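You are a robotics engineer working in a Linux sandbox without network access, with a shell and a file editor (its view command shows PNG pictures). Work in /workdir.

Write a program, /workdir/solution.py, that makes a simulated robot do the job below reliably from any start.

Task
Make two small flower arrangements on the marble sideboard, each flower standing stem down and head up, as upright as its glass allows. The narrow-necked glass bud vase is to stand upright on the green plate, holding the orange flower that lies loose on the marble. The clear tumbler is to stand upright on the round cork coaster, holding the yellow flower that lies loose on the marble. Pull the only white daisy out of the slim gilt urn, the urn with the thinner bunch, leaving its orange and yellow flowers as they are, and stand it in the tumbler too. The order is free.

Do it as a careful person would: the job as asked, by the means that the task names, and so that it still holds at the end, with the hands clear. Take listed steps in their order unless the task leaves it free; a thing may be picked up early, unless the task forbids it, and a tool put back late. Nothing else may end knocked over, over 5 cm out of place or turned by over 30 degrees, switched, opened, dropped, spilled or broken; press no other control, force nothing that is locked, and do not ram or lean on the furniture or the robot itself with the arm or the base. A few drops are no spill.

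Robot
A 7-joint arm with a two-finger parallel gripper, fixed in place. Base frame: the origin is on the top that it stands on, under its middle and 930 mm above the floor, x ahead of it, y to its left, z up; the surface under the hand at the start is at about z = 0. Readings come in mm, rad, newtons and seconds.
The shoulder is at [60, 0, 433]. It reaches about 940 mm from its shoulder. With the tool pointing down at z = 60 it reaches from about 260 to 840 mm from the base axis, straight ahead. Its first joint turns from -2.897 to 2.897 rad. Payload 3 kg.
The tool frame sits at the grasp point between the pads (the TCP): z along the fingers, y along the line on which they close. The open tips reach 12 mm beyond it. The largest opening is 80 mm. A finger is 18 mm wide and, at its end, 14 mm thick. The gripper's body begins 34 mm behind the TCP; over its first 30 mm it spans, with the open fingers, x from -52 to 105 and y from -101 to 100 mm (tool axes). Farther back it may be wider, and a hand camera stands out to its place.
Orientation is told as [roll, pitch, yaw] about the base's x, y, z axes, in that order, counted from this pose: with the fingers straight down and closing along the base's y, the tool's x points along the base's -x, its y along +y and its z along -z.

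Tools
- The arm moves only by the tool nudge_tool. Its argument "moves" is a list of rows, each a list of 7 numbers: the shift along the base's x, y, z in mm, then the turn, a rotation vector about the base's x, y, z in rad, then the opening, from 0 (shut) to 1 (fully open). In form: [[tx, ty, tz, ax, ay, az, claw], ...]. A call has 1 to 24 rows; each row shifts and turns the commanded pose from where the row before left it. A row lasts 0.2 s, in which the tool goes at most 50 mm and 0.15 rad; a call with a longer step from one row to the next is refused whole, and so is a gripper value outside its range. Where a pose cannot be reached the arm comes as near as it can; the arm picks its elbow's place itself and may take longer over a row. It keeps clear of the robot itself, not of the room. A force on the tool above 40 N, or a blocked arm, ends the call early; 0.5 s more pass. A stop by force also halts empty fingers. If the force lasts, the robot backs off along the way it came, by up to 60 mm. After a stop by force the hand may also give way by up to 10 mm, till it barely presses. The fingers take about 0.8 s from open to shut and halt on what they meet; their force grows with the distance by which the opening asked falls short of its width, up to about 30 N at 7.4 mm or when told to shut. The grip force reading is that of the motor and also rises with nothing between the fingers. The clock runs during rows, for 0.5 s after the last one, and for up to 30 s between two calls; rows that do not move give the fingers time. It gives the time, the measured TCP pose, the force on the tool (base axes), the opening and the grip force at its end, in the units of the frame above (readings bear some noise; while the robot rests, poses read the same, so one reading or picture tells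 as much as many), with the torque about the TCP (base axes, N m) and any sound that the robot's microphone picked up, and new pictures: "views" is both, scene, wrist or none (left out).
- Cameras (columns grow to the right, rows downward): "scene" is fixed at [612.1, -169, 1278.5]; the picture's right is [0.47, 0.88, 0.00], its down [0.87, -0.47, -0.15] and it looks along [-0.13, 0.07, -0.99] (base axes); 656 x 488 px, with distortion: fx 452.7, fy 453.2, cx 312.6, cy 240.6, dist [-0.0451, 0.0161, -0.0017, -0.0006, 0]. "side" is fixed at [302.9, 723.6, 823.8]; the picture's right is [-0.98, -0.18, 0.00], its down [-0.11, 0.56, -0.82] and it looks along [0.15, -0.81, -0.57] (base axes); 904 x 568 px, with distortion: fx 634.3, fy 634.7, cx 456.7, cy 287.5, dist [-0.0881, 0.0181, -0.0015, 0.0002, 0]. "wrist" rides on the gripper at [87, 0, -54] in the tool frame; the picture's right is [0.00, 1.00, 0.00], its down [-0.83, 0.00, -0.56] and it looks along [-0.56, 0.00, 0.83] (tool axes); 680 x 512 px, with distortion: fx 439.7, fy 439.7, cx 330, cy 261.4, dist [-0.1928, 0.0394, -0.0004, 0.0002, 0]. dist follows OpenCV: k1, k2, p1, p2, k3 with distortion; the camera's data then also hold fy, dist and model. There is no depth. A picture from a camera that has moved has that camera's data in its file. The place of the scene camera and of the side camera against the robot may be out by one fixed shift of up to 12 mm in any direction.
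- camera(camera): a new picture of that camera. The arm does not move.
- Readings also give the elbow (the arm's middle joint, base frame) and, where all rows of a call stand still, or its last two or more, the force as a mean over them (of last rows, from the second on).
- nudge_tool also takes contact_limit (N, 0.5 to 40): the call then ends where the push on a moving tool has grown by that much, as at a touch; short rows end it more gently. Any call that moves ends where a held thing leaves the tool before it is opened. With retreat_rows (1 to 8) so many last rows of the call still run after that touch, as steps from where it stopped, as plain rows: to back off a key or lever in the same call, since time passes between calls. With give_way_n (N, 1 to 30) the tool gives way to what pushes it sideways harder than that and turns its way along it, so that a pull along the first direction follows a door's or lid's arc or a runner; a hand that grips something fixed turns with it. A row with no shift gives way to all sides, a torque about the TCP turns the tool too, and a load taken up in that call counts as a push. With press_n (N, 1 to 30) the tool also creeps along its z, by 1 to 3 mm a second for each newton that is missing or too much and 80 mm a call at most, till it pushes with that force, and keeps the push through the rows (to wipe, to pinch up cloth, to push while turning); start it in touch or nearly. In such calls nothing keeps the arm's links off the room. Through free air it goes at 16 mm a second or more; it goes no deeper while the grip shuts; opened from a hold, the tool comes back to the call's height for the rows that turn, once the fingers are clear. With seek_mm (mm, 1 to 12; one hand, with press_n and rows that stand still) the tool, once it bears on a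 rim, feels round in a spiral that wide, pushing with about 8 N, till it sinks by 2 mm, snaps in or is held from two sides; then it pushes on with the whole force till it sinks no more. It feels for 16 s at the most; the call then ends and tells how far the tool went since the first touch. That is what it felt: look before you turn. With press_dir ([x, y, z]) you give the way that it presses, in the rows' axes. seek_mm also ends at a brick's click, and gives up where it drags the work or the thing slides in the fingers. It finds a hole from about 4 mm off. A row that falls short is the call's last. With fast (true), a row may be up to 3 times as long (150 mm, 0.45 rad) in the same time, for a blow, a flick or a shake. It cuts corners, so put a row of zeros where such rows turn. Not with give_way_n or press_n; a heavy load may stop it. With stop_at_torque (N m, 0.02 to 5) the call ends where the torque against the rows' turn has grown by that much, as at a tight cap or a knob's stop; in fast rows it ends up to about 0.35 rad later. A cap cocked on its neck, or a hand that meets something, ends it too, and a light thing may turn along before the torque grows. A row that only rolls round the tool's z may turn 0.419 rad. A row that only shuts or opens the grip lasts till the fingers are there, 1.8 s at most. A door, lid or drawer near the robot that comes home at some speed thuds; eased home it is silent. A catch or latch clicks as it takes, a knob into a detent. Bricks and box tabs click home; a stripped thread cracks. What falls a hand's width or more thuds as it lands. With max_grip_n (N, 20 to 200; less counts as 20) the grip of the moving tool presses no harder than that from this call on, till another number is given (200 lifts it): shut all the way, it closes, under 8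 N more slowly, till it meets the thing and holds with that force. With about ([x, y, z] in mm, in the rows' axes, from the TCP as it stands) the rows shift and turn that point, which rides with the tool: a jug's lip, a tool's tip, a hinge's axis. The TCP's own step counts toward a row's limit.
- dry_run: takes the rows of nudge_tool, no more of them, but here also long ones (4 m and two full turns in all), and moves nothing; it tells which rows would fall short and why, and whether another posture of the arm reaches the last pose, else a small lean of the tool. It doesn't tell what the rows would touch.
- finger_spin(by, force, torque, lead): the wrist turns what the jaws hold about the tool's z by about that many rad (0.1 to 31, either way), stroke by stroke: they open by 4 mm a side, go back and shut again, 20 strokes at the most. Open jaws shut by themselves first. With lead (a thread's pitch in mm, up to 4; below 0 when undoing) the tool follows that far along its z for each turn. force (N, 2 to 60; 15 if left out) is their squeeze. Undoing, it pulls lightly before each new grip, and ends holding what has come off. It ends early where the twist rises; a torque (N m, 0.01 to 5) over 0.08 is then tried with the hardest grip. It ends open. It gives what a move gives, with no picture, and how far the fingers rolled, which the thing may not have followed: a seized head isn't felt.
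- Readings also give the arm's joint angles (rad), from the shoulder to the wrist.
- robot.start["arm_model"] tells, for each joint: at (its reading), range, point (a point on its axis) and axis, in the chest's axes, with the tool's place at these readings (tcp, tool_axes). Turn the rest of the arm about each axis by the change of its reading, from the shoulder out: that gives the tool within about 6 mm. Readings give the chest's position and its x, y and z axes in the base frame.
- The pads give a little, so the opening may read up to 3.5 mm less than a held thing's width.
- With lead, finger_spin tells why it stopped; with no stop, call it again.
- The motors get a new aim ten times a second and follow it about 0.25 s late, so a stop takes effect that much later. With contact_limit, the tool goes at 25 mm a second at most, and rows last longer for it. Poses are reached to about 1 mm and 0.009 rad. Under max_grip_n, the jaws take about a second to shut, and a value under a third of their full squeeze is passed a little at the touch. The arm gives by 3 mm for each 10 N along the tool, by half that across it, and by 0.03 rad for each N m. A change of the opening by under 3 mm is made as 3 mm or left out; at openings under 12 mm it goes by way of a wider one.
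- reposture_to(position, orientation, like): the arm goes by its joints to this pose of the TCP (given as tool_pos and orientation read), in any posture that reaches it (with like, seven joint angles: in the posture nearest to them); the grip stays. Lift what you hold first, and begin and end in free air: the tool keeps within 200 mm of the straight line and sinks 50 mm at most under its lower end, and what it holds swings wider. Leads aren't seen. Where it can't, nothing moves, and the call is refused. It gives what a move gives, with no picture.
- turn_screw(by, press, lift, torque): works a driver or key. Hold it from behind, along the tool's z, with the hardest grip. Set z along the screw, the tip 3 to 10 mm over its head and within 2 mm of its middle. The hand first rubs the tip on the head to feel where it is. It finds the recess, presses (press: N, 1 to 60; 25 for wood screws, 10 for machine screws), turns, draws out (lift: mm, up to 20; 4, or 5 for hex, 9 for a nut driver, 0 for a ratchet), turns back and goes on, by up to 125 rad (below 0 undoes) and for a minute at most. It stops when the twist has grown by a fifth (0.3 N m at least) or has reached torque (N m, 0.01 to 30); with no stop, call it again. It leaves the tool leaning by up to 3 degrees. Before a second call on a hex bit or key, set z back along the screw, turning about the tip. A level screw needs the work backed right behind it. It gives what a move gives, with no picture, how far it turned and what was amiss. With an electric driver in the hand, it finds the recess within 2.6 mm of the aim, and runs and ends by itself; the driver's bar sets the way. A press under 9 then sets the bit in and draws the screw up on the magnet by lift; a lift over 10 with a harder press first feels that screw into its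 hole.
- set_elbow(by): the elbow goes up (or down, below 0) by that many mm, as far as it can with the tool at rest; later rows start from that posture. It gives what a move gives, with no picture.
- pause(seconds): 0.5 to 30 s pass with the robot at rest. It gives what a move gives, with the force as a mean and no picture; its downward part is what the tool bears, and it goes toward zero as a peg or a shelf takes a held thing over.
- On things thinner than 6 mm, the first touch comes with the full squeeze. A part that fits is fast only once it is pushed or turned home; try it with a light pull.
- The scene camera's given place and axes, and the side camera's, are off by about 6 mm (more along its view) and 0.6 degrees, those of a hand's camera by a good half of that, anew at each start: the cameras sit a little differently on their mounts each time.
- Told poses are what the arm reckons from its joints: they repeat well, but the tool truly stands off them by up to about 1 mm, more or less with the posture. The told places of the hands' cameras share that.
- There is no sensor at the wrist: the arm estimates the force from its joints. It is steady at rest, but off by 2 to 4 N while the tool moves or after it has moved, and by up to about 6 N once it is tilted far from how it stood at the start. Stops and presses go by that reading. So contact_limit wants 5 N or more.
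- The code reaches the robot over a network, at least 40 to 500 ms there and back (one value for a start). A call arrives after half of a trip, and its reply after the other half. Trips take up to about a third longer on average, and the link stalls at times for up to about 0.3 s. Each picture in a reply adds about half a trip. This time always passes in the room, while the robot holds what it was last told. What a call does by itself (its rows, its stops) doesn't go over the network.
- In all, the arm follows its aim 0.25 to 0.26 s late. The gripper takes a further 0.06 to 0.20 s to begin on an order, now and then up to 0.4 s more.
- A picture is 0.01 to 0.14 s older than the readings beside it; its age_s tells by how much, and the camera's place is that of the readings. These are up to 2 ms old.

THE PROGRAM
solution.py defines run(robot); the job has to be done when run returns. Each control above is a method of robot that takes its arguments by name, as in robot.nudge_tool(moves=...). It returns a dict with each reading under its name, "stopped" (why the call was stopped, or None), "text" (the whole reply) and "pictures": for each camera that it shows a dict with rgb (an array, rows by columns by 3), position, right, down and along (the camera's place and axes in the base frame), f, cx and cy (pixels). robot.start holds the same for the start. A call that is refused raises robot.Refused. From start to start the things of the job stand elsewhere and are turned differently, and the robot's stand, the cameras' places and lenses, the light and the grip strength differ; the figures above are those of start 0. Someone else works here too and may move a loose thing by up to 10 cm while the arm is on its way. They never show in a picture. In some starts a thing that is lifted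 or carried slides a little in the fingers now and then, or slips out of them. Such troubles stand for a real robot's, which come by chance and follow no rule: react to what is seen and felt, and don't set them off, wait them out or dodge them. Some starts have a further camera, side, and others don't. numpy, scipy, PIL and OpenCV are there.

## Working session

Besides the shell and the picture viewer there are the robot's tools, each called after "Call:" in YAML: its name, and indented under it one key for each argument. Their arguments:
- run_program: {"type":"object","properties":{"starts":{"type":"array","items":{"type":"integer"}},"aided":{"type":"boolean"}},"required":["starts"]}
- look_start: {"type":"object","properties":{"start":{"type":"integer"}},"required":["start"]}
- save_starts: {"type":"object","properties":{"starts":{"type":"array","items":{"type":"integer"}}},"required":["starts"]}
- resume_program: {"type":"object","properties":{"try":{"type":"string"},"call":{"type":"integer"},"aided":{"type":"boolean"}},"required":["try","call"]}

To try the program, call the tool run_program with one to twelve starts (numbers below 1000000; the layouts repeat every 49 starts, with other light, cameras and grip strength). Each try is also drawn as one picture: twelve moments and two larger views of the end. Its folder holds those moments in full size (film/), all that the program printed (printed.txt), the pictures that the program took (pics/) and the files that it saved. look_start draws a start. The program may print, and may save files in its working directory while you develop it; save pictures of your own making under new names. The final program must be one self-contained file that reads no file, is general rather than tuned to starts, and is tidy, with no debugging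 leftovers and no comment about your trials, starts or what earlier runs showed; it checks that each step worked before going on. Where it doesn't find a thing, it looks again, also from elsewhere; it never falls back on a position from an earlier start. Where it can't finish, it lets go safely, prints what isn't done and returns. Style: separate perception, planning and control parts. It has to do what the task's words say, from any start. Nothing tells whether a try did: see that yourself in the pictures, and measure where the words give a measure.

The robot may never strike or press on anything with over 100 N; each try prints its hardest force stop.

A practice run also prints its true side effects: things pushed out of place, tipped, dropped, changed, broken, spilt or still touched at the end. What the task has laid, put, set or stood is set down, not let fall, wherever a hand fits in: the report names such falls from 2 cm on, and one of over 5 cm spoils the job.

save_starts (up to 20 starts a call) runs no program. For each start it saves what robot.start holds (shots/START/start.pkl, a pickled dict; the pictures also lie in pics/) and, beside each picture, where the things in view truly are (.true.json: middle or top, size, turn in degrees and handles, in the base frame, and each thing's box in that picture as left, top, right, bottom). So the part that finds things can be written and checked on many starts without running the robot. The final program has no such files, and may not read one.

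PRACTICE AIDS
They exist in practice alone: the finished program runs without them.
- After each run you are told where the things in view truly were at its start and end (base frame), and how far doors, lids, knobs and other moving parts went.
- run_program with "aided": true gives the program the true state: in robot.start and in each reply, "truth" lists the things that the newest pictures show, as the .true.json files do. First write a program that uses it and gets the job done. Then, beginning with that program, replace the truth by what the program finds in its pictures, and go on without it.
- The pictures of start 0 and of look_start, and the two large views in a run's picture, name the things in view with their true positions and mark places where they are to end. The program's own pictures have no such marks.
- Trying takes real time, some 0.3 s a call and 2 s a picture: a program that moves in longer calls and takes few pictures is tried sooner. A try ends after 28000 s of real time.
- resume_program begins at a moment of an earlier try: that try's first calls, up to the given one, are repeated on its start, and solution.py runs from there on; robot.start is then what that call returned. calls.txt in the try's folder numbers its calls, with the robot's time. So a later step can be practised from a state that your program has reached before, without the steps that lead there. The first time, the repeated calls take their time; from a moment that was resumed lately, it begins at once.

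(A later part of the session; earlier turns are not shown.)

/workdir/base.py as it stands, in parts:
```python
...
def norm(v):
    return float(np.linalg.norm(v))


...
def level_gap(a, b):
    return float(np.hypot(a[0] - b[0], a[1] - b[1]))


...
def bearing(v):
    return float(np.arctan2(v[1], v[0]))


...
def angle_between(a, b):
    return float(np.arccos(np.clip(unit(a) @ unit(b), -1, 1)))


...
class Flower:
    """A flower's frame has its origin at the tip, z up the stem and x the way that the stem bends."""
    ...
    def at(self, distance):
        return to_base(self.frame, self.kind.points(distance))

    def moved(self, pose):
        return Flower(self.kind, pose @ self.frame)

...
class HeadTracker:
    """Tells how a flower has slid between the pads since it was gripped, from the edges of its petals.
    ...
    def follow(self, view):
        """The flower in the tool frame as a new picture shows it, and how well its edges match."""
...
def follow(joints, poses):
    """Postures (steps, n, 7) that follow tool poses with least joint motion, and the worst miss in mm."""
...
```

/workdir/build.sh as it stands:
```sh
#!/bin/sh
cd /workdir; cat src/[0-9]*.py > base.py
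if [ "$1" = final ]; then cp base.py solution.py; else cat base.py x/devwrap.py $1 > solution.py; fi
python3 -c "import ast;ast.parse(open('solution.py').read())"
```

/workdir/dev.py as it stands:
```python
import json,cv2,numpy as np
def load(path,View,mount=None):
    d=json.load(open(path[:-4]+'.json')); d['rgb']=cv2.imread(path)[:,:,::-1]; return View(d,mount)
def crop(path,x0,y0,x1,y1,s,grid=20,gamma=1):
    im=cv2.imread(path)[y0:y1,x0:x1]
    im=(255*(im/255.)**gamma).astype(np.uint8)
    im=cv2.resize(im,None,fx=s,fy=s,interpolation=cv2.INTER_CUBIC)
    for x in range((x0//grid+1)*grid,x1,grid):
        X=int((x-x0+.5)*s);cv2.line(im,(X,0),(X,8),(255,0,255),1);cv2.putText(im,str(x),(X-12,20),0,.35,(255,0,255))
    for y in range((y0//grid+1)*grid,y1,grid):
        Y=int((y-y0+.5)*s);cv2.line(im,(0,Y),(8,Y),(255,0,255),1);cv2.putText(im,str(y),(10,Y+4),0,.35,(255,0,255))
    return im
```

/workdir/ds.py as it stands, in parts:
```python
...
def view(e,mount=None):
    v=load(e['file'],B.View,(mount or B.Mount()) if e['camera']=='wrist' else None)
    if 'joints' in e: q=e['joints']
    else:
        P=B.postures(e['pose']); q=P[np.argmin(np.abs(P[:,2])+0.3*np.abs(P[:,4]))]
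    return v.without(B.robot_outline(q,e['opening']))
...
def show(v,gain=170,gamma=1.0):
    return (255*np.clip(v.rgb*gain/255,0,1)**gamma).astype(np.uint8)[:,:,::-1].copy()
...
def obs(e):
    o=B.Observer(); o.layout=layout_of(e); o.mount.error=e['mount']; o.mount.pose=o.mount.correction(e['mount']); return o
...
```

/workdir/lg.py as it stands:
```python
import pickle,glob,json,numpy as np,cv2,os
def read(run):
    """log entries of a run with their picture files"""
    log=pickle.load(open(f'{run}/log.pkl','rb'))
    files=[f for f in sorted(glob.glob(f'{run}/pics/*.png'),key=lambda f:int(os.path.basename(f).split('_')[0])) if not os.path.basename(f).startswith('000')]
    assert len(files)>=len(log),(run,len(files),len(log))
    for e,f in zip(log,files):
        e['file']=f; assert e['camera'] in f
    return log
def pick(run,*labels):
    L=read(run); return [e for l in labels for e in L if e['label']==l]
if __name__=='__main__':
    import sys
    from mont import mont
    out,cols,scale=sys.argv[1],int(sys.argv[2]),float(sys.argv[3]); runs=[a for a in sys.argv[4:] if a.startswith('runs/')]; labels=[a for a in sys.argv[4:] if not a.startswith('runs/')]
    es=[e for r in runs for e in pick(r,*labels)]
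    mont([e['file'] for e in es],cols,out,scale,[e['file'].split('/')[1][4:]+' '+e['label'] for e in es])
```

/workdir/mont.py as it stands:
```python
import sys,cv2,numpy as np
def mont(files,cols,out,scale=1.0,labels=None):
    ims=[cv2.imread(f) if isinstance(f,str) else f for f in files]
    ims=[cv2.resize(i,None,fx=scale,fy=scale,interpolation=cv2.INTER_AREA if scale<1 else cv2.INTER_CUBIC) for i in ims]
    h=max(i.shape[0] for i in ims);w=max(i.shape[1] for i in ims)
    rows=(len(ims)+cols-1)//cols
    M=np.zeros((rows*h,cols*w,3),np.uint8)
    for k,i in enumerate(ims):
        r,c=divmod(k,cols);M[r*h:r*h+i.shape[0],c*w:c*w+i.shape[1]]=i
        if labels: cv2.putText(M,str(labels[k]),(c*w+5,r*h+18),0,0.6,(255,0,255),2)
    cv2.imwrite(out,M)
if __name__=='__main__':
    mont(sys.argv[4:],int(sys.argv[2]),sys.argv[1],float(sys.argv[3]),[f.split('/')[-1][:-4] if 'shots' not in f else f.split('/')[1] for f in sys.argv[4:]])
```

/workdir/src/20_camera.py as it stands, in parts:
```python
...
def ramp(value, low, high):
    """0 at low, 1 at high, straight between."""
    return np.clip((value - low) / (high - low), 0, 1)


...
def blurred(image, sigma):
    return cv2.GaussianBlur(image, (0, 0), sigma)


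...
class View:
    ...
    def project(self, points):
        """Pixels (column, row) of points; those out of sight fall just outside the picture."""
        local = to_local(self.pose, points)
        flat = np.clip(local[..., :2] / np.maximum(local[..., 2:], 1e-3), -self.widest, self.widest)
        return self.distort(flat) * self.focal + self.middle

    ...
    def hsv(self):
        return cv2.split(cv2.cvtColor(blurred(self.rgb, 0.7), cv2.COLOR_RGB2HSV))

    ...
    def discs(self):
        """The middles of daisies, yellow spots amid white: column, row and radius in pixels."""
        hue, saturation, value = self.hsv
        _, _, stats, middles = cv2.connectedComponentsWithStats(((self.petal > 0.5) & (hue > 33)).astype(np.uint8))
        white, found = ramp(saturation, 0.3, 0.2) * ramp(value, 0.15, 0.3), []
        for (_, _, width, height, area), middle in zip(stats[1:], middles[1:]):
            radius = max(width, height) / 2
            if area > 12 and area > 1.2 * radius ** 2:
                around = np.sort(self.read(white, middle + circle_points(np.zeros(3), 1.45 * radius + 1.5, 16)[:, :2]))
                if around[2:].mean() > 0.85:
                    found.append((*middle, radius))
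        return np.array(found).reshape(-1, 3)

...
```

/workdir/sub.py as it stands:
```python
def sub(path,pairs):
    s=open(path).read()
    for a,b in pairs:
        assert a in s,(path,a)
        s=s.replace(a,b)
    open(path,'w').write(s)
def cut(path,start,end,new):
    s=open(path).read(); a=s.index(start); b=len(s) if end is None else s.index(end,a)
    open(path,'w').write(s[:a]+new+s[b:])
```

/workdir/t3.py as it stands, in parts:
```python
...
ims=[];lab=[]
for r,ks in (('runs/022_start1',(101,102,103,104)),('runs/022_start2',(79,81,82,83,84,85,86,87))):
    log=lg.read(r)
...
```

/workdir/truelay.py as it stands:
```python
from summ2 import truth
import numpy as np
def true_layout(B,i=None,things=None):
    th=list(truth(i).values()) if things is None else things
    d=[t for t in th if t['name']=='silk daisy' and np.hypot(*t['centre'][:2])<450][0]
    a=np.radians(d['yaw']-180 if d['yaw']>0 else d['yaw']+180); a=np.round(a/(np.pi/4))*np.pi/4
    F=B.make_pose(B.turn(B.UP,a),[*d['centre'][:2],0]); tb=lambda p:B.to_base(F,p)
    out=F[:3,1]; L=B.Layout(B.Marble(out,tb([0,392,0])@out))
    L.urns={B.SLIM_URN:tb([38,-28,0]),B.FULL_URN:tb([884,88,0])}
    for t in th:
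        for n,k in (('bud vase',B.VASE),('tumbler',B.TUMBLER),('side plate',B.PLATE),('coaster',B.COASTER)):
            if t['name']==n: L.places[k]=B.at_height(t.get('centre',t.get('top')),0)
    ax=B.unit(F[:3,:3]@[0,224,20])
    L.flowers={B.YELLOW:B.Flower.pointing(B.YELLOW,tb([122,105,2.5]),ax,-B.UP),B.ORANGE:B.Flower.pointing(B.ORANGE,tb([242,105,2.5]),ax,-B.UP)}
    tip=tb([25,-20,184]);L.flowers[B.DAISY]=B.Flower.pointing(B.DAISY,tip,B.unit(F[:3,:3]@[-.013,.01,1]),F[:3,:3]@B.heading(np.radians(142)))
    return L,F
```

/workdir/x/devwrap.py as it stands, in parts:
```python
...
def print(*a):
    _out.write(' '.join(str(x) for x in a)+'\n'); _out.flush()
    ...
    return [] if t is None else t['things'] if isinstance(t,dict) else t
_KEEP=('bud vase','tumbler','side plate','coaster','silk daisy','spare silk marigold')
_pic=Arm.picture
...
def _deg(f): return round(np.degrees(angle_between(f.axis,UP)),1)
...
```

```bash
cd /workdir && cat > tl.py <<'E'
import sys
from ds import *
def line(e):
    T=[t for t in e['things'] if t['name']=='tumbler' and 'centre' in t]
    c=np.array(T[0]['centre']) if T else None
    ref=e['places'].get('tumbler')
    out=f"{e['label'][:26]:26s} t{e['t']:.0f} "+(f"glass {c[:2]-ref[:2]} {T[0].get('tilt')}" if T and ref is not None else '')
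    for t in e['things']:
        if 'silk' in t['name'] and 'centre' in t and ref is not None and B.level_gap(np.array(t['centre']),ref)<130 and t['centre'][2]>60:
            d=np.array(t['centre'])-(c if T else ref)
            out+=f" | {t['name'][-5:]} r {np.hypot(*d[:2]):.0f} az {np.degrees(B.bearing(d)):.0f} z {t['centre'][2]:.0f} tilt {t.get('tilt')} turn {t.get('turn',t.get('yaw'))}"
    return out
if __name__=='__main__':
    r=sys.argv[1]; t0,t1=map(float,sys.argv[2:4])
    for e in lg.read(r):
        if t0<=e['t']<=t1: print(line(e))
E
python - <<'E'
import sys; sys.path.insert(0,'/workdir')
import os; os.chdir('/workdir')
import lg
print([t for t in lg.read('runs/024_start6')[40]['things'] if 'spare' in t['name']][:1])
E
python tl.py runs/024_start6 172 280; echo; python tl.py runs/024_start2 190 305;  echo; python tl.py runs/024_start5 180 300
```

```text
[{'name': 'spare silk marigold', 'centre': [480.0, 34.0, 13.0], 'size': [47.0, 45.0, 230.0], 'yaw': 180.0, 'tilt': 85, 'foot_top_z': [-20.0, 45.0]}]
30 look<locate             t186 glass [ 1.4 -3.9] 0 | igold r 36 az -60 z 133 tilt 3 turn 31.0
31 look<locate             t194 glass [ 0.8 -3.3] 0 | igold r 36 az -60 z 133 tilt 3 turn 31.0
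32 look<study              t202 glass [ 0.2 -2.2] 0 | igold r 36 az -60 z 133 tilt 3 turn 31.0
33 look<study              t208 glass [ 0.2 -2.2] 0 | igold r 36 az -60 z 133 tilt 3 turn 31.0
34 grip_flower<pick_flower t214 glass [ 0.2 -2.2] 0 | igold r 36 az -60 z 133 tilt 3 turn 31.0
35 grip_flower<pick_flower t220 glass [ 0.2 -2.2] 0 | igold r 36 az -60 z 133 tilt 3 turn 31.0
36 follow_flower<insert_fl t228 glass [ 0.2 -2.2] 0 | igold r 36 az -60 z 133 tilt 3 turn 31.0
37 look<locate             t234 glass [ 0.2 -2.2] 0 | daisy r 81 az -43 z 311 tilt 51 turn -156.0 | igold r 36 az -60 z 133 tilt 3 turn 31.0
38 follow_flower<insert_fl t235 glass [-0.6 -0.7] 0 | daisy r 81 az -43 z 311 tilt 51 turn -156.0 | igold r 36 az -60 z 133 tilt 3 turn 31.0
39 follow_flower<insert_fl t242 glass [-0.6 -0.7] 0 | daisy r 16 az 120 z 260 tilt 15 turn -18.0 | igold r 36 az -60 z 133 tilt 3 turn 31.0
40 follow_flower<steer     t245 glass [-0.6 -0.7] 0 | daisy r 15 az 118 z 261 tilt 16 turn -18.0 | igold r 36 az -60 z 133 tilt 3 turn 31.0
41 follow_flower<steer     t250 glass [-0.6 -0.7] 0 | daisy r 15 az 122 z 172 tilt 17 turn -18.0 | igold r 36 az -60 z 133 tilt 3 turn 31.0
42 follow_flower<steer     t254 glass [-0.6  0.3] 0 | daisy r 16 az 125 z 161 tilt 11 turn -19.0 | igold r 48 az 10 z 113 tilt 44 turn 4.0
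43 follow_flower<insert_fl t257 glass [-1.6  1.3] 0 | daisy r 15 az 122 z 155 tilt 11 turn -19.0 | igold r 49 az 14 z 114 tilt 45 turn -10.0
44 look<locate             t272 glass [-1.6  1.3] 0 | daisy r 14 az 126 z 156 tilt 10 turn -19.0 | igold r 49 az 13 z 114 tilt 45 turn -10.0
45 look<locate             t278 glass [-1.3  0.8] 0 | daisy r 14 az 126 z 156 tilt 10 turn -19.0 | igold r 49 az 13 z 114 tilt 45 turn -10.0

30 follow_flower<insert_fl t190 glass [-1.2 -2.5] 0 | igold r 38 az -107 z 131 tilt 4 turn -13.0
31 look<locate             t208 glass [-1.2 -2.5] 0 | igold r 37 az -107 z 132 tilt 4 turn -14.0
32 look<locate             t215 glass [-1.9 -2. ] 0 | igold r 37 az -107 z 132 tilt 4 turn -14.0
33 look<study              t223 glass [-1.8 -0.1] 0 | igold r 37 az -107 z 132 tilt 4 turn -14.0
34 look<study              t230 glass [-1.8 -0.1] 0 | igold r 37 az -107 z 132 tilt 4 turn -14.0
35 grip_flower<pick_flower t238 glass [-1.8 -0.1] 0 | igold r 37 az -107 z 132 tilt 4 turn -14.0
36 grip_flower<pick_flower t245 glass [-1.8 -0.1] 0 | igold r 37 az -107 z 132 tilt 4 turn -14.0
37 follow_flower<insert_fl t252 glass [-1.8 -0.1] 0 | igold r 37 az -107 z 132 tilt 4 turn -14.0
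38 look<locate             t259 glass [-1.8 -0.1] 0 | daisy r 53 az -56 z 319 tilt 54 turn 170.0 | igold r 37 az -107 z 132 tilt 4 turn -14.0
39 follow_flower<insert_fl t261 glass [-1.5  1.7] 0 | daisy r 53 az -56 z 319 tilt 54 turn 170.0 | igold r 37 az -107 z 132 tilt 4 turn -14.0
40 follow_flower<insert_fl t268 glass [-1.5  1.7] 0 | daisy r 16 az 75 z 261 tilt 14 turn -63.0 | igold r 37 az -107 z 132 tilt 4 turn -14.0
41 follow_flower<steer     t271 glass [-1.5  1.7] 0 | daisy r 16 az 76 z 260 tilt 14 turn -63.0 | igold r 37 az -107 z 132 tilt 4 turn -14.0
42 follow_flower<steer     t274 glass [-1.5  1.7] 0 | daisy r 16 az 75 z 261 tilt 14 turn -63.0 | igold r 37 az -107 z 132 tilt 4 turn -14.0
43 follow_flower<steer     t280 glass [-1.5  1.7] 0 | daisy r 14 az 78 z 170 tilt 15 turn -63.0 | igold r 37 az -107 z 132 tilt 4 turn -14.0
44 follow_flower<steer     t284 glass [1.5 5.7] 0 | daisy r 14 az 82 z 160 tilt 8 turn -63.0 | igold r 46 az 154 z 111 tilt 43 turn 9.0
45 follow_flower<insert_fl t288 glass [1.5 6.7] 0 | daisy r 12 az 81 z 154 tilt 8 turn -63.0 | igold r 45 az 155 z 111 tilt 43 turn 10.0
46 look<locate             t303 glass [1.5 6.7] 0 | daisy r 81 az -67 z 107 tilt 40 turn -13.0 | igold r 44 az 155 z 110 tilt 42 turn 10.0

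28 follow_flower<insert_fl t184 glass [-0.3 -1.6] 0 | igold r 37 az -121 z 131 tilt 4 turn -29.0
29 look<locate             t203 glass [-0.3 -1.6] 0 | igold r 36 az -120 z 132 tilt 3 turn -29.0
30 look<locate             t211 glass [-0.3 -1.6] 0 | igold r 36 az -120 z 132 tilt 3 turn -29.0
31 look<study              t220 glass [-0.3 -1.3] 0 | igold r 36 az -120 z 132 tilt 3 turn -29.0
32 look<study              t227 glass [-0.3 -1.3] 0 | igold r 36 az -120 z 132 tilt 3 turn -29.0
33 grip_flower<pick_flower t233 glass [-0.3 -1.3] 0 | igold r 36 az -120 z 132 tilt 3 turn -29.0
34 grip_flower<pick_flower t240 glass [-0.3 -1.3] 0 | igold r 36 az -120 z 132 tilt 3 turn -29.0
35 follow_flower<insert_fl t248 glass [-0.3 -1.3] 0 | igold r 36 az -120 z 132 tilt 3 turn -29.0
36 look<locate             t255 glass [-0.3 -1.3] 0 | daisy r 52 az -54 z 321 tilt 54 turn 169.0 | igold r 36 az -120 z 132 tilt 3 turn -29.0
37 follow_flower<insert_fl t257 glass [-0.1 -0.9] 0 | daisy r 52 az -54 z 321 tilt 54 turn 169.0 | igold r 36 az -120 z 132 tilt 3 turn -29.0
38 follow_flower<insert_fl t264 glass [-0.1 -0.9] 0 | daisy r 17 az 65 z 261 tilt 16 turn -80.0 | igold r 36 az -120 z 132 tilt 3 turn -29.0
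39 follow_flower<steer     t270 glass [-0.1 -0.9] 0 | daisy r 17 az 65 z 174 tilt 16 turn -80.0 | igold r 36 az -120 z 132 tilt 3 turn -29.0
40 follow_flower<steer     t274 glass [1.9 1.1] 1 | daisy r 16 az 72 z 160 tilt 10 turn -81.0 | igold r 46 az -46 z 113 tilt 43 turn -43.0
41 follow_flower<insert_fl t278 glass [1.9 3.1] 1 | daisy r 14 az 69 z 155 tilt 10 turn -81.0 | igold r 47 az -44 z 113 tilt 43 turn -42.0
42 look<locate             t294 glass [1.9 3.1] 0 | daisy r 79 az -4 z 105 tilt 40 turn 42.0 | igold r 50 az -47 z 114 tilt 45 turn -49.0
```

```bash
cd /workdir && ls runs/024_start6 runs | head -40 | tr '\n' ' '; grep -l "leans" -r runs --include=*.txt --include=*.json 2>/dev/null | head; cat runs/024_start6/printed.txt | head; ls x; cat x/stand.py
```

```text
runs: 004_start0 005_start0 006_start0 007_start0 008_start0 009_start0 010_start0 011_start0 012_start0 013_start0 014_start0 015_start0 016_start1 016_start2 017_start1 017_start2 017_start3 017_start4 017_start5 017_start6 018_start0 018_start10 018_start13 018_start14 018_start17 018_start21 018_start26 018_start34 018_start42 018_start45 018_start52 018_start7 019_start1 019_start10 019_start13 019_start14 019_start2 019_start7 020_start1 common.py
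devwrap.py
e1.py
e2.py
e3.py
e3run.py
e4run.py
e5run.py
e6run.py
job0.py
job1.py
stand.py
wall.py

_pr=print
def print(*a):
    if str(a[0]).startswith('#'): _pr(*a)
def _state(j,label):
    j.view('scene' if label=='end' else 'wrist'); th=_log[-1]['things']; tb=_true['tumbler']; out=j.stance.out; side=np.cross(UP,out)
    t=[t for t in th if t['name']=='spare silk marigold' and level_gap(t['centre'],tb)<90]
    if not t: return f'{label} -'
    t=t[0]; c=np.array(t['centre'])-tb
    return f"{label} {t['tilt']}({c@out:.0f},{c@side:.0f})"
_ins=insertion
def insertion(layout,held,stance,rooms=None):
    _J[0].stance=stance
    return _ins(layout,held,stance,rooms)
_lg=Handler.let_go
def _let_go(self,opening):
    if self.layout.held is not YELLOW: return _lg(self,opening)
    s=[_state(self,'held')]; _lg(self,opening); s.append(_state(self,'open')); self.arm.robot.pause(seconds=3); s.append(_state(self,'3s')); self.arm.robot.pause(seconds=8); s.append(_state(self,'11s'))
    self.notes=s
Handler.let_go=_let_go
def run(robot):
    j=Job(robot)
    try:
        j.attempt(j.search,None); j.attempt(j.pick_glass,TUMBLER); j.attempt(j.place_glass,TUMBLER)
        for at_floor,at_rim in PARAMS:
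            TUMBLER_STANCE[YELLOW]=(at_floor,at_rim)
            j.attempt(j.inspect,TUMBLER)
            j.layout.is_done=lambda t:False
            j.attempt(j.pick_flower,YELLOW); del j.layout.is_done
            if not j.layout.held: print('# no pick'); continue
            j.notes=[]; j.attempt(j.insert_flower,YELLOW)
            if j.layout.held: print('# no insertion'); break
            print('#',at_floor,at_rim,'az %.0f fingers %.0f'%(np.degrees(bearing(j.stance.out)),np.degrees(wrap(bearing(j.arm.pose[:3,2])-bearing(j.stance.out)))),*j.notes,_state(j,'end'))
    except Exception: print('#',traceback.format_exc())
    finally: pickle.dump(_log,open('log.pkl','wb'))
PARAMS=[(28,34.3),(30.5,35),(32,36.5),(26,35),(22,35)]
```

```bash
cd /workdir && cat > t4.py <<'E'
from ds import *
for r in sorted(glob.glob('runs/02[234]_start*')):
    last=None
    try: log=lg.read(r)
    except Exception: continue
    for e in log:
        T=[t for t in e['things'] if t['name']=='tumbler' and 'centre' in t]
        if not T: continue
        c=np.array(T[0]['centre'])
        for t in e['things']:
            if t['name']=='spare silk marigold' and B.level_gap(np.array(t['centre']),c)<70 and 60<t['centre'][2]<134.5:
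                d=np.array(t['centre'])-c; az=np.degrees(B.bearing(d))
                key=(e['held']=='yellow flower',t['tilt']>20)
                if key!=last: print(r[5:],f"t{e['t']:.0f}",'held' if key[0] else 'free',f"r {np.hypot(*d[:2]):.0f} z {t['centre'][2]:.0f} tilt {t['tilt']} az {az:.0f} rel {(az-T[0]['yaw'])%22.5:.0f} turn {t['yaw']}", end='\n' if not key[0] else ' -> ')
                last=key
E
python t4.py; python -c "
import json;d=json.load(open('/workdir/shots/1/pics/000_scene.true.json'));print([t for t in (d['things'] if isinstance(d,dict) else d) if 'tumbler' in t['name']])"
```

```text
022_start1 t168 held r 36 z 131 tilt 6 az -58 rel 19 turn 34.0 -> 022_start1 t182 free r 42 z 108 tilt 39 az -57 rel 20 turn 33.0
022_start1 t212 held r 42 z 107 tilt 39 az -57 rel 20 turn 33.0 -> 022_start1 t244 held r 38 z 131 tilt 6 az -58 rel 19 turn 48.0 -> 022_start1 t258 free r 43 z 109 tilt 40 az -60 rel 17 turn 43.0
022_start1 t290 held r 43 z 109 tilt 40 az -59 rel 18 turn 43.0 -> 022_start1 t320 held r 38 z 131 tilt 7 az -58 rel 19 turn 68.0 -> 022_start1 t334 free r 42 z 108 tilt 39 az -57 rel 20 turn 60.0
022_start1 t366 held r 42 z 108 tilt 39 az -56 rel 21 turn 59.0 -> 022_start1 t396 held r 37 z 131 tilt 6 az -57 rel 20 turn 82.0 -> 022_start1 t410 free r 43 z 109 tilt 40 az -57 rel 20 turn 74.0
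022_start1 t442 held r 43 z 109 tilt 40 az -56 rel 21 turn 74.0 -> 022_start1 t473 held r 38 z 131 tilt 6 az -58 rel 19 turn 98.0 -> 022_start1 t488 free r 42 z 108 tilt 39 az -59 rel 18 turn 93.0
022_start2 t198 held r 38 z 131 tilt 5 az -105 rel 17 turn -13.0 -> 022_start2 t215 free r 38 z 132 tilt 6 az -107 rel 16 turn -13.0
022_start2 t297 free r 46 z 111 tilt 43 az -105 rel 16 turn -15.0
022_start2 t358 held r 45 z 110 tilt 41 az -107 rel 15 turn -14.0 -> 022_start2 t479 held r 35 z 131 tilt 5 az 151 rel 3 turn 15.0 -> 023_start1 t118 held r 36 z 131 tilt 6 az -103 rel 6 turn -13.0 -> 023_start1 t122 free r 41 z 107 tilt 39 az -104 rel 5 turn -15.0
023_start1 t181 held r 42 z 107 tilt 39 az -104 rel 5 turn -16.0 -> 023_start1 t210 held r 38 z 131 tilt 4 az -104 rel 5 turn -10.0 -> 023_start1 t214 free r 37 z 132 tilt 3 az -103 rel 6 turn -10.0
023_start1 t271 held r 37 z 132 tilt 3 az -103 rel 6 turn -11.0 -> 023_start1 t302 free r 36 z 132 tilt 3 az -103 rel 6 turn -19.0
023_start1 t365 held r 37 z 132 tilt 3 az -101 rel 8 turn -19.0 -> 023_start1 t398 free r 38 z 132 tilt 6 az -102 rel 7 turn -14.0
023_start1 t456 held r 38 z 132 tilt 6 az -101 rel 8 turn -14.0 -> 023_start1 t491 free r 42 z 108 tilt 40 az -102 rel 7 turn -17.0
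023_start2 t144 held r 37 z 131 tilt 6 az -119 rel 9 turn -28.0 -> 023_start2 t149 free r 41 z 108 tilt 39 az -119 rel 8 turn -30.0
023_start2 t220 held r 41 z 108 tilt 39 az -116 rel 12 turn -31.0 -> 023_start2 t252 held r 37 z 134 tilt 4 az -134 rel 16 turn -46.0 -> 023_start2 t261 free r 37 z 132 tilt 4 az -135 rel 15 turn -46.0
023_start2 t329 held r 37 z 132 tilt 5 az -133 rel 17 turn -46.0 -> 023_start2 t369 free r 36 z 132 tilt 4 az -148 rel 2 turn -57.0
023_start2 t436 held r 36 z 132 tilt 4 az -146 rel 4 turn -57.0 -> 023_start2 t478 free r 38 z 132 tilt 7 az -148 rel 2 turn -60.0
023_start2 t546 held r 38 z 132 tilt 7 az -147 rel 3 turn -60.0 -> 023_start2 t586 free r 41 z 108 tilt 39 az -148 rel 2 turn -60.0
023_start3 t127 held r 37 z 131 tilt 4 az -104 rel 4 turn -23.0 -> 023_start3 t130 free r 36 z 132 tilt 4 az -106 rel 3 turn -22.0
023_start3 t196 held r 36 z 132 tilt 4 az -106 rel 3 turn -22.0 -> 023_start3 t230 free r 36 z 132 tilt 5 az -150 rel 4 turn -40.0
023_start3 t294 held r 36 z 132 tilt 5 az -150 rel 4 turn -40.0 -> 023_start3 t329 free r 35 z 132 tilt 3 az -151 rel 2 turn -37.0
023_start3 t394 held r 35 z 132 tilt 3 az -151 rel 2 turn -37.0 -> 023_start3 t429 free r 42 z 108 tilt 40 az -153 rel 1 turn -54.0
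023_start3 t486 held r 41 z 108 tilt 40 az -151 rel 3 turn -54.0 -> 023_start3 t515 held r 40 z 130 tilt 10 az -133 rel 21 turn -34.0 -> 023_start3 t519 free r 42 z 108 tilt 39 az -132 rel 21 turn -38.0
024_start1 t214 held r 37 z 131 tilt 4 az -59 rel 14 turn 33.0 -> 024_start1 t228 free r 36 z 132 tilt 3 az -60 rel 13 turn 33.0
024_start2 t190 held r 38 z 131 tilt 4 az -107 rel 17 turn -13.0 -> 024_start2 t208 free r 37 z 132 tilt 4 az -107 rel 16 turn -14.0
024_start2 t284 free r 46 z 111 tilt 43 az 154 rel 2 turn 9.0
024_start3 t186 held r 38 z 131 tilt 4 az -104 rel 4 turn -25.0 -> 024_start3 t203 free r 37 z 132 tilt 4 az -104 rel 3 turn -25.0
024_start3 t283 free r 41 z 108 tilt 39 az -113 rel 22 turn -30.0
024_start3 t345 held r 41 z 108 tilt 39 az -110 rel 3 turn -26.0 -> 024_start3 t360 held r 39 z 134 tilt 6 az -90 rel 4 turn -40.0 -> 024_start3 t379 free r 37 z 132 tilt 5 az -92 rel 2 turn -40.0
024_start3 t451 free r 43 z 111 tilt 37 az -127 rel 5 turn -16.0
024_start3 t595 held r 41 z 108 tilt 39 az -116 rel 13 turn -20.0 -> 024_start3 t613 held r 38 z 131 tilt 5 az -105 rel 2 turn -27.0 -> 024_start3 t626 free r 36 z 132 tilt 4 az -106 rel 2 turn -27.0
024_start4 t217 held r 38 z 131 tilt 5 az 163 rel 8 turn 110.0 -> 024_start4 t234 free r 38 z 132 tilt 6 az 168 rel 12 turn 109.0
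024_start5 t184 held r 37 z 131 tilt 4 az -121 rel 13 turn -29.0 -> 024_start5 t203 free r 36 z 132 tilt 3 az -120 rel 14 turn -29.0
024_start5 t274 free r 46 z 113 tilt 43 az -46 rel 20 turn -43.0
024_start6 t170 held r 37 z 131 tilt 4 az -61 rel 13 turn 31.0 -> 024_start6 t186 free r 36 z 133 tilt 3 az -60 rel 14 turn 31.0
024_start6 t254 free r 48 z 113 tilt 44 az 10 rel 16 turn 4.0
[{'name': 'tumbler', 'centre': [902.0, -102.0, 46.0], 'size': [80.0, 78.0, 92.0], 'yaw': -102.0, 'tilt': 0, 'foot_top_z': [0.0, 92.0], 'box': [328, 386, 355, 419]}, {'name': 'tumbler', 'top': [902.0, -102.0, 12.0], 'size': [49.0, 49.0], 'yaw': -102.0}]
```

```bash
cd /workdir && cat > t5.py <<'E'
from ds import *
from mont import mont
ims=[];lab=[]
for r in ('runs/024_start3','runs/024_start2','runs/024_start6'):
    log=lg.read(r); ks=[k for k,e in enumerate(log) if e['held']=='white daisy'][:12]
    for k in (ks[0],ks[2],ks[4],ks[7]):
        e=log[k]; v=view(e,obs(e).mount); ims.append(show(v)); lab.append(f'{r[-1]} {k}')
mont(ims,4,'m.png',.6,lab)
E
python t5.py
```

```text
(no output)
```

View /workdir/m.png

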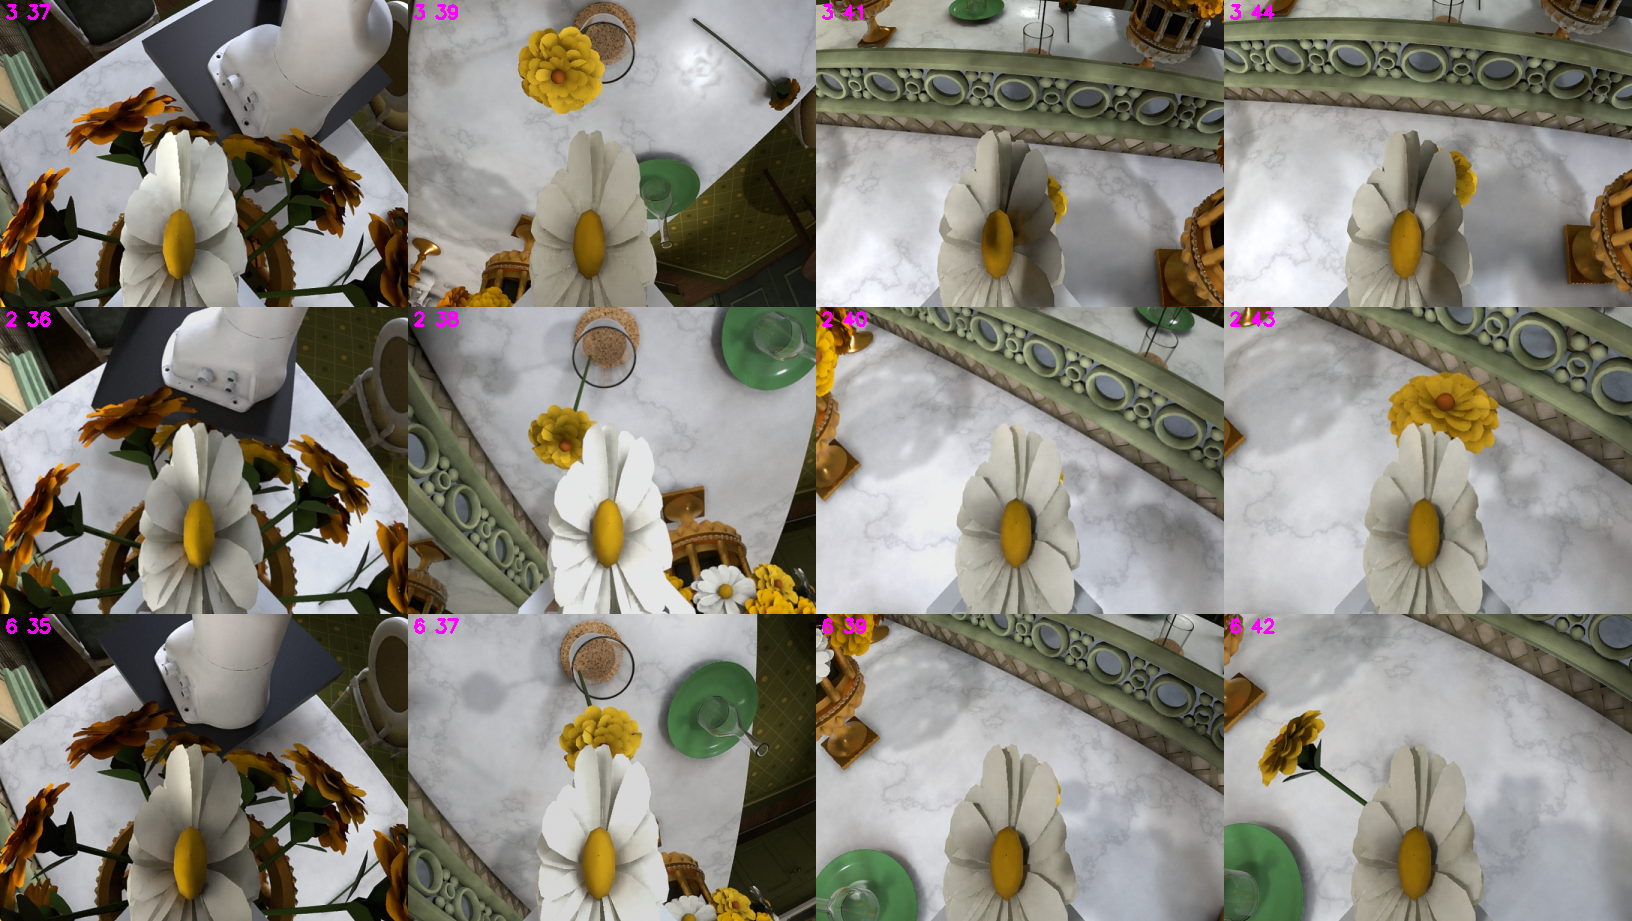

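```bash
cd /workdir && sed -n 1,137p src/20_camera.py | grep -n "def \|^class " ; sed -n '/^class View/,/def without/p' src/20_camera.py; cat > t6.py <<'E'
from ds import *
def disc_span(view,near):
    count,labels,stats,middles=cv2.connectedComponentsWithStats(((view.petal>0.5)&(view.hsv[0]>30)).astype(np.uint8))
    k=min([k for k in range(1,count) if stats[k,4]>800],key=lambda k:B.norm(middles[k]-near))
    spot=np.zeros(labels.shape,np.uint8); cv2.fillConvexPoly(spot,cv2.convexHull(np.argwhere(labels==k)[:,::-1].astype(np.int32)),1)
    blue=B.blurred(view.rgb[:,:,2],0.7); ker=np.ones((7,7),np.uint8)
    w=np.maximum(cv2.erode(spot,ker),cv2.dilate(spot,ker)*B.ramp(blue/(cv2.dilate(blue,ker)+1e-3),0.7,0.3)*B.ramp(view.hsv[1],0.25,0.4))
    out=[]
    for ww in (w,spot):
        m=cv2.moments(ww.astype(np.float32)); out+=[m['m10']/m['m00'],m['m01']/m['m00'],2*np.sqrt(m['mu02']/m['m00']),2*np.sqrt(m['mu20']/m['m00'])]
    return np.array(out)
np.set_printoptions(precision=2)
for r in sorted(glob.glob('runs/024_start*')):
    log=lg.read(r); ks=[k for k,e in enumerate(log) if e['held']=='white daisy'][:14]
    A=[]
    for k in ks:
        e=log[k]; v=view(e,obs(e).mount)
        if A and e['flower'] is None: break
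        A.append(disc_span(v,np.array([320,400])))
    A=np.array(A); print(r,len(A),A[0],'\n   d row',A[:,1]-A[0,1],'\n   d len',A[:,2]-A[0,2],'\n   hull ',A[:,6]-A[0,6])
E
python t6.py
```

```text
5:def ramp(value, low, high):
10:def within(value, low, high, edge):
14:def blurred(image, sigma):
18:def white_balanced(rgb):
30:class Sightings:
36:    def hits(self, correction):
44:class Mount:
49:    def __init__(self):
53:    def correction(error):
56:    def misses(self, error):
64:    def adjust(self):
69:class View:
72:    def __init__(self, picture, mount=None):
85:    def pose(self):
89:    def eye(self):
92:    def distort(self, flat):
100:    def undistort(self, pixels):
107:    def project(self, points):
113:    def rays(self, pixels):
117:    def on_level(self, point, z):
121:    def mm_per_pixel(self, points):
124:    def without(self, bodies):
135:    def read(image, pixels):
class View:
    """A picture with its camera, and maps of how well each pixel matches a material."""

    def __init__(self, picture, mount=None):
        self.rgb = white_balanced(np.asarray(picture['rgb'])[:, :, :3])
        axes = Rotation.from_matrix(np.column_stack([picture['right'], picture['down'], picture['along']]))
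        self.told, self.mount = make_pose(axes.as_matrix(), picture['position']), mount
        self.trust = 0.25 if mount is None else 1.0     # a fixed camera's place is known only roughly
        self.focal = np.array([picture['f'], picture.get('fy', picture['f'])], float)
        self.middle = np.array([picture['cx'], picture['cy']], float)
        self.dist = np.array(picture.get('dist', np.zeros(5)), float)
        self.size = np.array(self.rgb.shape[1::-1])
        self.widest = np.abs(self.undistort(np.array([[0, 0], [0, 1], [1, 0], [1, 1]]) * self.size)).max(axis=0) * 1.05
        self.open = np.pad(np.ones(self.size[::-1] - 4, np.float32), 2)

    @property
    def pose(self):
        return self.told if self.mount is None else self.told @ self.mount.pose

    @property
    def eye(self):
        return self.pose[:3, 3]

    def distort(self, flat):
        k1, k2, p1, p2, k3 = self.dist
        x, y = flat[..., 0], flat[..., 1]
        r2 = x * x + y * y
        gain = 1 + r2 * (k1 + r2 * (k2 + r2 * k3))
        return np.stack([x * gain + 2 * p1 * x * y + p2 * (r2 + 2 * x * x),
                         y * gain + 2 * p2 * x * y + p1 * (r2 + 2 * y * y)], axis=-1)

    def undistort(self, pixels):
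        target = (np.asarray(pixels, float) - self.middle) / self.focal
        flat = target.copy()
        for _ in range(20):
            flat = np.clip(flat + target - self.distort(flat), -1.6, 1.6)
        return flat

    def project(self, points):
        """Pixels (column, row) of points; those out of sight fall just outside the picture."""
        local = to_local(self.pose, points)
        flat = np.clip(local[..., :2] / np.maximum(local[..., 2:], 1e-3), -self.widest, self.widest)
        return self.distort(flat) * self.focal + self.middle

    def rays(self, pixels):
        flat = self.undistort(pixels)
        return unit(np.concatenate([flat, np.ones_like(flat[..., :1])], axis=-1)) @ self.pose[:3, :3].T

    def on_level(self, point, z):
        """Where the sight of a point meets the level plane at height z."""
        return self.eye + (point - self.eye) * (z - self.eye[2]) / (point[2] - self.eye[2])

    def mm_per_pixel(self, points):
        return np.linalg.norm(points - self.eye, axis=-1) / self.focal[0]

    def without(self, bodies):
runs/024_start1 10 [352.77 400.83  66.45  31.2  352.18 401.6   66.14  32.27] 
   d row [  0.    -1.35 -63.37 -63.32 -63.49 -63.48 -63.47 -63.51 -63.2  -63.34] 
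   d len [ 0.   -2.28 -8.98 -8.95 -9.52 -9.59 -9.55 -9.58 -9.27 -9.4 ] 
   hull  [  0.    -1.33  -9.97  -9.92 -10.14 -10.1   -9.99 -10.18  -9.74  -9.89]
runs/024_start2 10 [330.94 377.98  58.54  25.36 330.05 378.75  58.11  26.66] 
   d row [ 0.   -0.14 -1.46 -1.42 -1.04 -0.97 -0.96 -1.14 -1.07 -0.92] 
   d len [ 0.   -1.21 -0.82 -0.81 -1.24 -0.95 -1.17 -0.57 -0.74 -0.56] 
   hull  [ 0.   -1.32 -2.15 -2.13 -2.14 -1.91 -1.95 -1.77 -1.74 -1.56]
runs/024_start3 14 [298.37 407.29  58.4   26.49 297.61 408.25  58.08  26.83] 
   d row [ 0.    0.31 -0.37 -0.39 -4.93 -1.29 -1.29 -1.19 -1.43 -0.97 -0.89 -0.76 -0.83  0.1 ] 
   d len [ 0.   -0.78 -0.49 -0.5  -0.93 -1.14 -1.03 -1.26 -0.73 -0.87 -0.84 -0.98 -0.69 -0.95] 
   hull  [ 0.   -1.09 -1.05 -1.1  -0.92 -1.2  -1.06 -1.44 -0.66 -1.52 -1.38 -1.34 -1.22 -1.02]
runs/024_start4 10 [317.42 383.91  59.77  26.38 316.97 384.84  59.87  26.22] 
   d row [ 0.   -1.09 -0.14 -0.17 -0.14 -0.11 -0.06 -0.2  -0.21 -0.23] 
   d len [ 0.   -1.59  1.23  1.15  1.2   1.29  1.26  1.18  1.16  1.19] 
   hull  [ 0.   -0.92 -0.02 -0.1  -0.05  0.05  0.02 -0.04 -0.04 -0.03]
runs/024_start5 8 [319.58 420.67  64.75  28.96 319.27 421.23  64.67  30.2 ] 
   d row [ 0.    0.36 -1.11 -1.13 -1.72 -1.4  -1.02 -0.74] 
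   d len [ 0.   -0.09  0.79  0.69 -0.84 -0.16 -0.56 -0.5 ] 
   hull  [ 0.    0.04 -0.88 -0.92 -1.14 -0.88 -1.   -1.  ]
runs/024_start6 9 [317.2  416.8   63.06  27.51 316.29 417.44  62.89  28.51] 
   d row [  0.   -22.57  -1.27  -1.25  -1.04  -0.99  -0.92  -0.72  -0.19] 
   d len [  0.   -24.07  -2.17  -2.11  -2.9   -3.    -2.29  -2.24  -2.28] 
   hull  [  0.   -24.13  -3.31  -3.24  -3.41  -3.58  -3.38  -3.33  -3.41]
```

```bash
cd /workdir && cat > t7.py <<'E'
from ds import *
import sys
np.set_printoptions(precision=1)
def edge_of(ch):
    def f(view):
        light=B.blurred(np.log(ch(view.rgb)+0.05),1.0)
        slope=cv2.Scharr(light,-1,1,0,scale=1/32)+1j*cv2.Scharr(light,-1,0,1,scale=1/32)
        e=slope**2/(np.abs(slope)**2+0.015**2); return np.dstack([e.real,e.imag]).astype(np.float32)
    return f
D=[]
for r in sorted(glob.glob('runs/024_start*'))+['runs/022_start1','runs/022_start2']:
    log=lg.read(r); ks=[k for k,e in enumerate(log) if e['held']=='white daisy']
    k0=ks[0]; seq=[]
    for k in ks[1:12]:
        if log[k]['flower'] is None or (seq and k-seq[-1]>1): break
        seq.append(k)
    D.append((r,view(log[k0],obs(log[k0]).mount),log[k0]['pose'],B.Flower(B.DAISY,log[seq[0]]['flower']),[(log[k],view(log[k],obs(log[k0]).mount)) for k in seq if 'follow' in log[k]['label']]))
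def truth(e,f):
    t=[t for t in e['things'] if t['name']=='silk daisy'][0]; return round(B._deg(f.moved(e['pose']))-t['tilt'],1) if 0 else round(np.degrees(B.angle_between(f.moved(e['pose']).axis,B.UP))-t['tilt'],1)
def test(name,make):
    print('==',name)
    for r,v0,pose,held,seq in D:
        T=make(v0,pose,held); S=[];E=[];M=[]
        for e,v in seq:
            f,m=T.follow(v); S.append(T.slide[[0,2]]*[1,57.3]); E.append(truth(e,f)); M.append(m)
        S=np.array(S); print(r[-8:],'x',S[:,0],'turn',S[:,1],'err',np.array(E),'m %.2f'%min(M))
if __name__=='__main__':
    B.HeadTracker.LIKELY=np.array([4.0,0.25,0.12,0.005,0.03])
    B.edge_field=edge_of(lambda c:c[:,:,2]); test('blue z.25',B.HeadTracker)
E
python t7.py
```

```text
== blue z.25
4_start1 x [-0.  -1.3  1.4  0.9  1.2  1.2  1.5  1.3] turn [ 0.  -9.8 -7.8 -8.  -7.5 -7.4 -7.7 -7.4] err [ 0.   2.9 -0.5 -1.3 -0.4 -0.2 -0.4  0.1] m 0.20
4_start2 x [-2.3  0.3 -1.  -0.  -1.   0.6  0.   0.5] turn [-0.6 -0.3 -0.5 -0.8 -0.2 -0.  -0.5 -0.6] err [ 0.5  0.5  0.3 -0.8  0.6 -0.1 -0.2 -0.3] m 0.18
4_start3 x [-5.1 -2.7 -0.3 -0.6 -0.7 -0.7 -0.2 -0.9 -0.9 -0.8] turn [-4.9 -1.5 -0.3 -0.4 -0.9 -0.7  0.2 -0.9 -0.5 -0.8] err [ 4.5  1.5  0.4  0.2 -0.7 -0.6  0.7 -0.8  0.1 -1. ] m 0.15
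4_start4 x [-1.7  0.5 -0.1  0.1  0.4 -0.9] turn [-2.5 -0.2 -0.4 -0.7 -0.2 -0.7] err [ 2.1 -0.2  0.   0.2 -0.2  0.2] m 0.21
4_start5 x [-0.2 -0.2 -0.2 -0.2 -0.2 -0.2] turn [-0.2 -0.  -0.1 -0.  -0.1 -0.1] err [-0.5 -0.  -0.2 -0.2 -0.2 -0.3] m 0.20
4_start6 x [-0.1  0.3 -0.3 -0.3 -0.2 -0.4  0. ] turn [-0.3  0.  -0.2 -0.3 -0.2 -0.   0.1] err [-0.  -0.3  0.3  0.1 -0.4 -0.1 -0.2] m 0.17
2_start1 x [ 0.  -0.2 -0.2 -1.3 -2.5 -2.4] turn [ 0.  -4.5 -4.4 -5.2 -6.8 -6.8] err [-0.5  0.6  0.4  1.6  3.2  3.2] m 0.24
2_start2 x [-0.1 -0.1  0.  -0.1 -0.  -0.   0.2 -0.5 -0.6] turn [1.  0.1 0.7 0.8 0.7 0.6 0.7 0.4 0.3] err [-0.8 -0.   1.1  1.3  0.8  1.3  0.6  1.   1. ] m 0.17
```

```bash
cd /workdir && python - <<'E'
from sub import *
sub('src/20_camera.py',[("""        _, _, stats, middles = cv2.connectedComponentsWithStats(((self.petal > 0.5) & (hue > 33)).astype(np.uint8))
""","""        yellow = (hue > 30) & (hue < 60) & (saturation > 0.66) & (value > 0.15)
        _, _, stats, middles = cv2.connectedComponentsWithStats(yellow.astype(np.uint8))
""")])
E
./build.sh; cat > t8.py <<'E'
from t7 import *
for r,v0,pose,held,seq in D:
    p=v0.project(held.moved(pose).at(266)); out=[]
    for v in [v0]+[v for e,v in seq]:
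        d=v.discs[v.discs[:,2]>25]
        out.append(d[0] if len(d)==1 else np.array([np.nan,np.nan,len(d)]))
    out=np.array(out); print(r[-8:],p,out[0],'rows',out[1:,1]-out[0,1],'r',out[1:,2])
E
python t8.py
```

```text
4_start1 [349.4 410.2] [nan nan  3.] rows [nan nan nan nan nan nan nan nan] r [66.5  2.  56.5 56.5 56.5 56.5 56.5 57. ]
4_start2 [342.4 395.7] [nan nan  3.] rows [nan nan nan nan nan nan nan nan] r [58.   3.  57.  57.5 57.5  2.  57.5 57.5]
4_start3 [302.  413.2] [nan nan  2.] rows [nan nan nan nan nan nan nan nan nan nan] r [ 2.   2.  58.5 58.  58.  58.  58.5  2.  58.  57.5]
4_start4 [320.9 373.9] [nan nan  2.] rows [nan nan nan nan nan nan] r [60.  2.  2.  2.  2.  2.]
4_start5 [324.6 426.3] [319.4 421.   65.5] rows [-1.1  nan -1.9  nan -1.5 -1.2] r [65.5  2.  65.   2.  65.5 65.5]
4_start6 [314.  422.3] [nan nan  2.] rows [nan nan nan nan nan nan nan] r [ 0.   2.  61.  61.   2.   2.  60.5]
2_start1 [349.4 410.1] [nan nan  2.] rows [nan nan nan nan nan nan] r [66.  59.5 59.5  2.   2.   2. ]
2_start2 [345.9 393. ] [nan nan  3.] rows [nan nan nan nan nan nan nan nan nan] r [57.  3. 58. 58.  2.  2.  2.  2. 58.]
```

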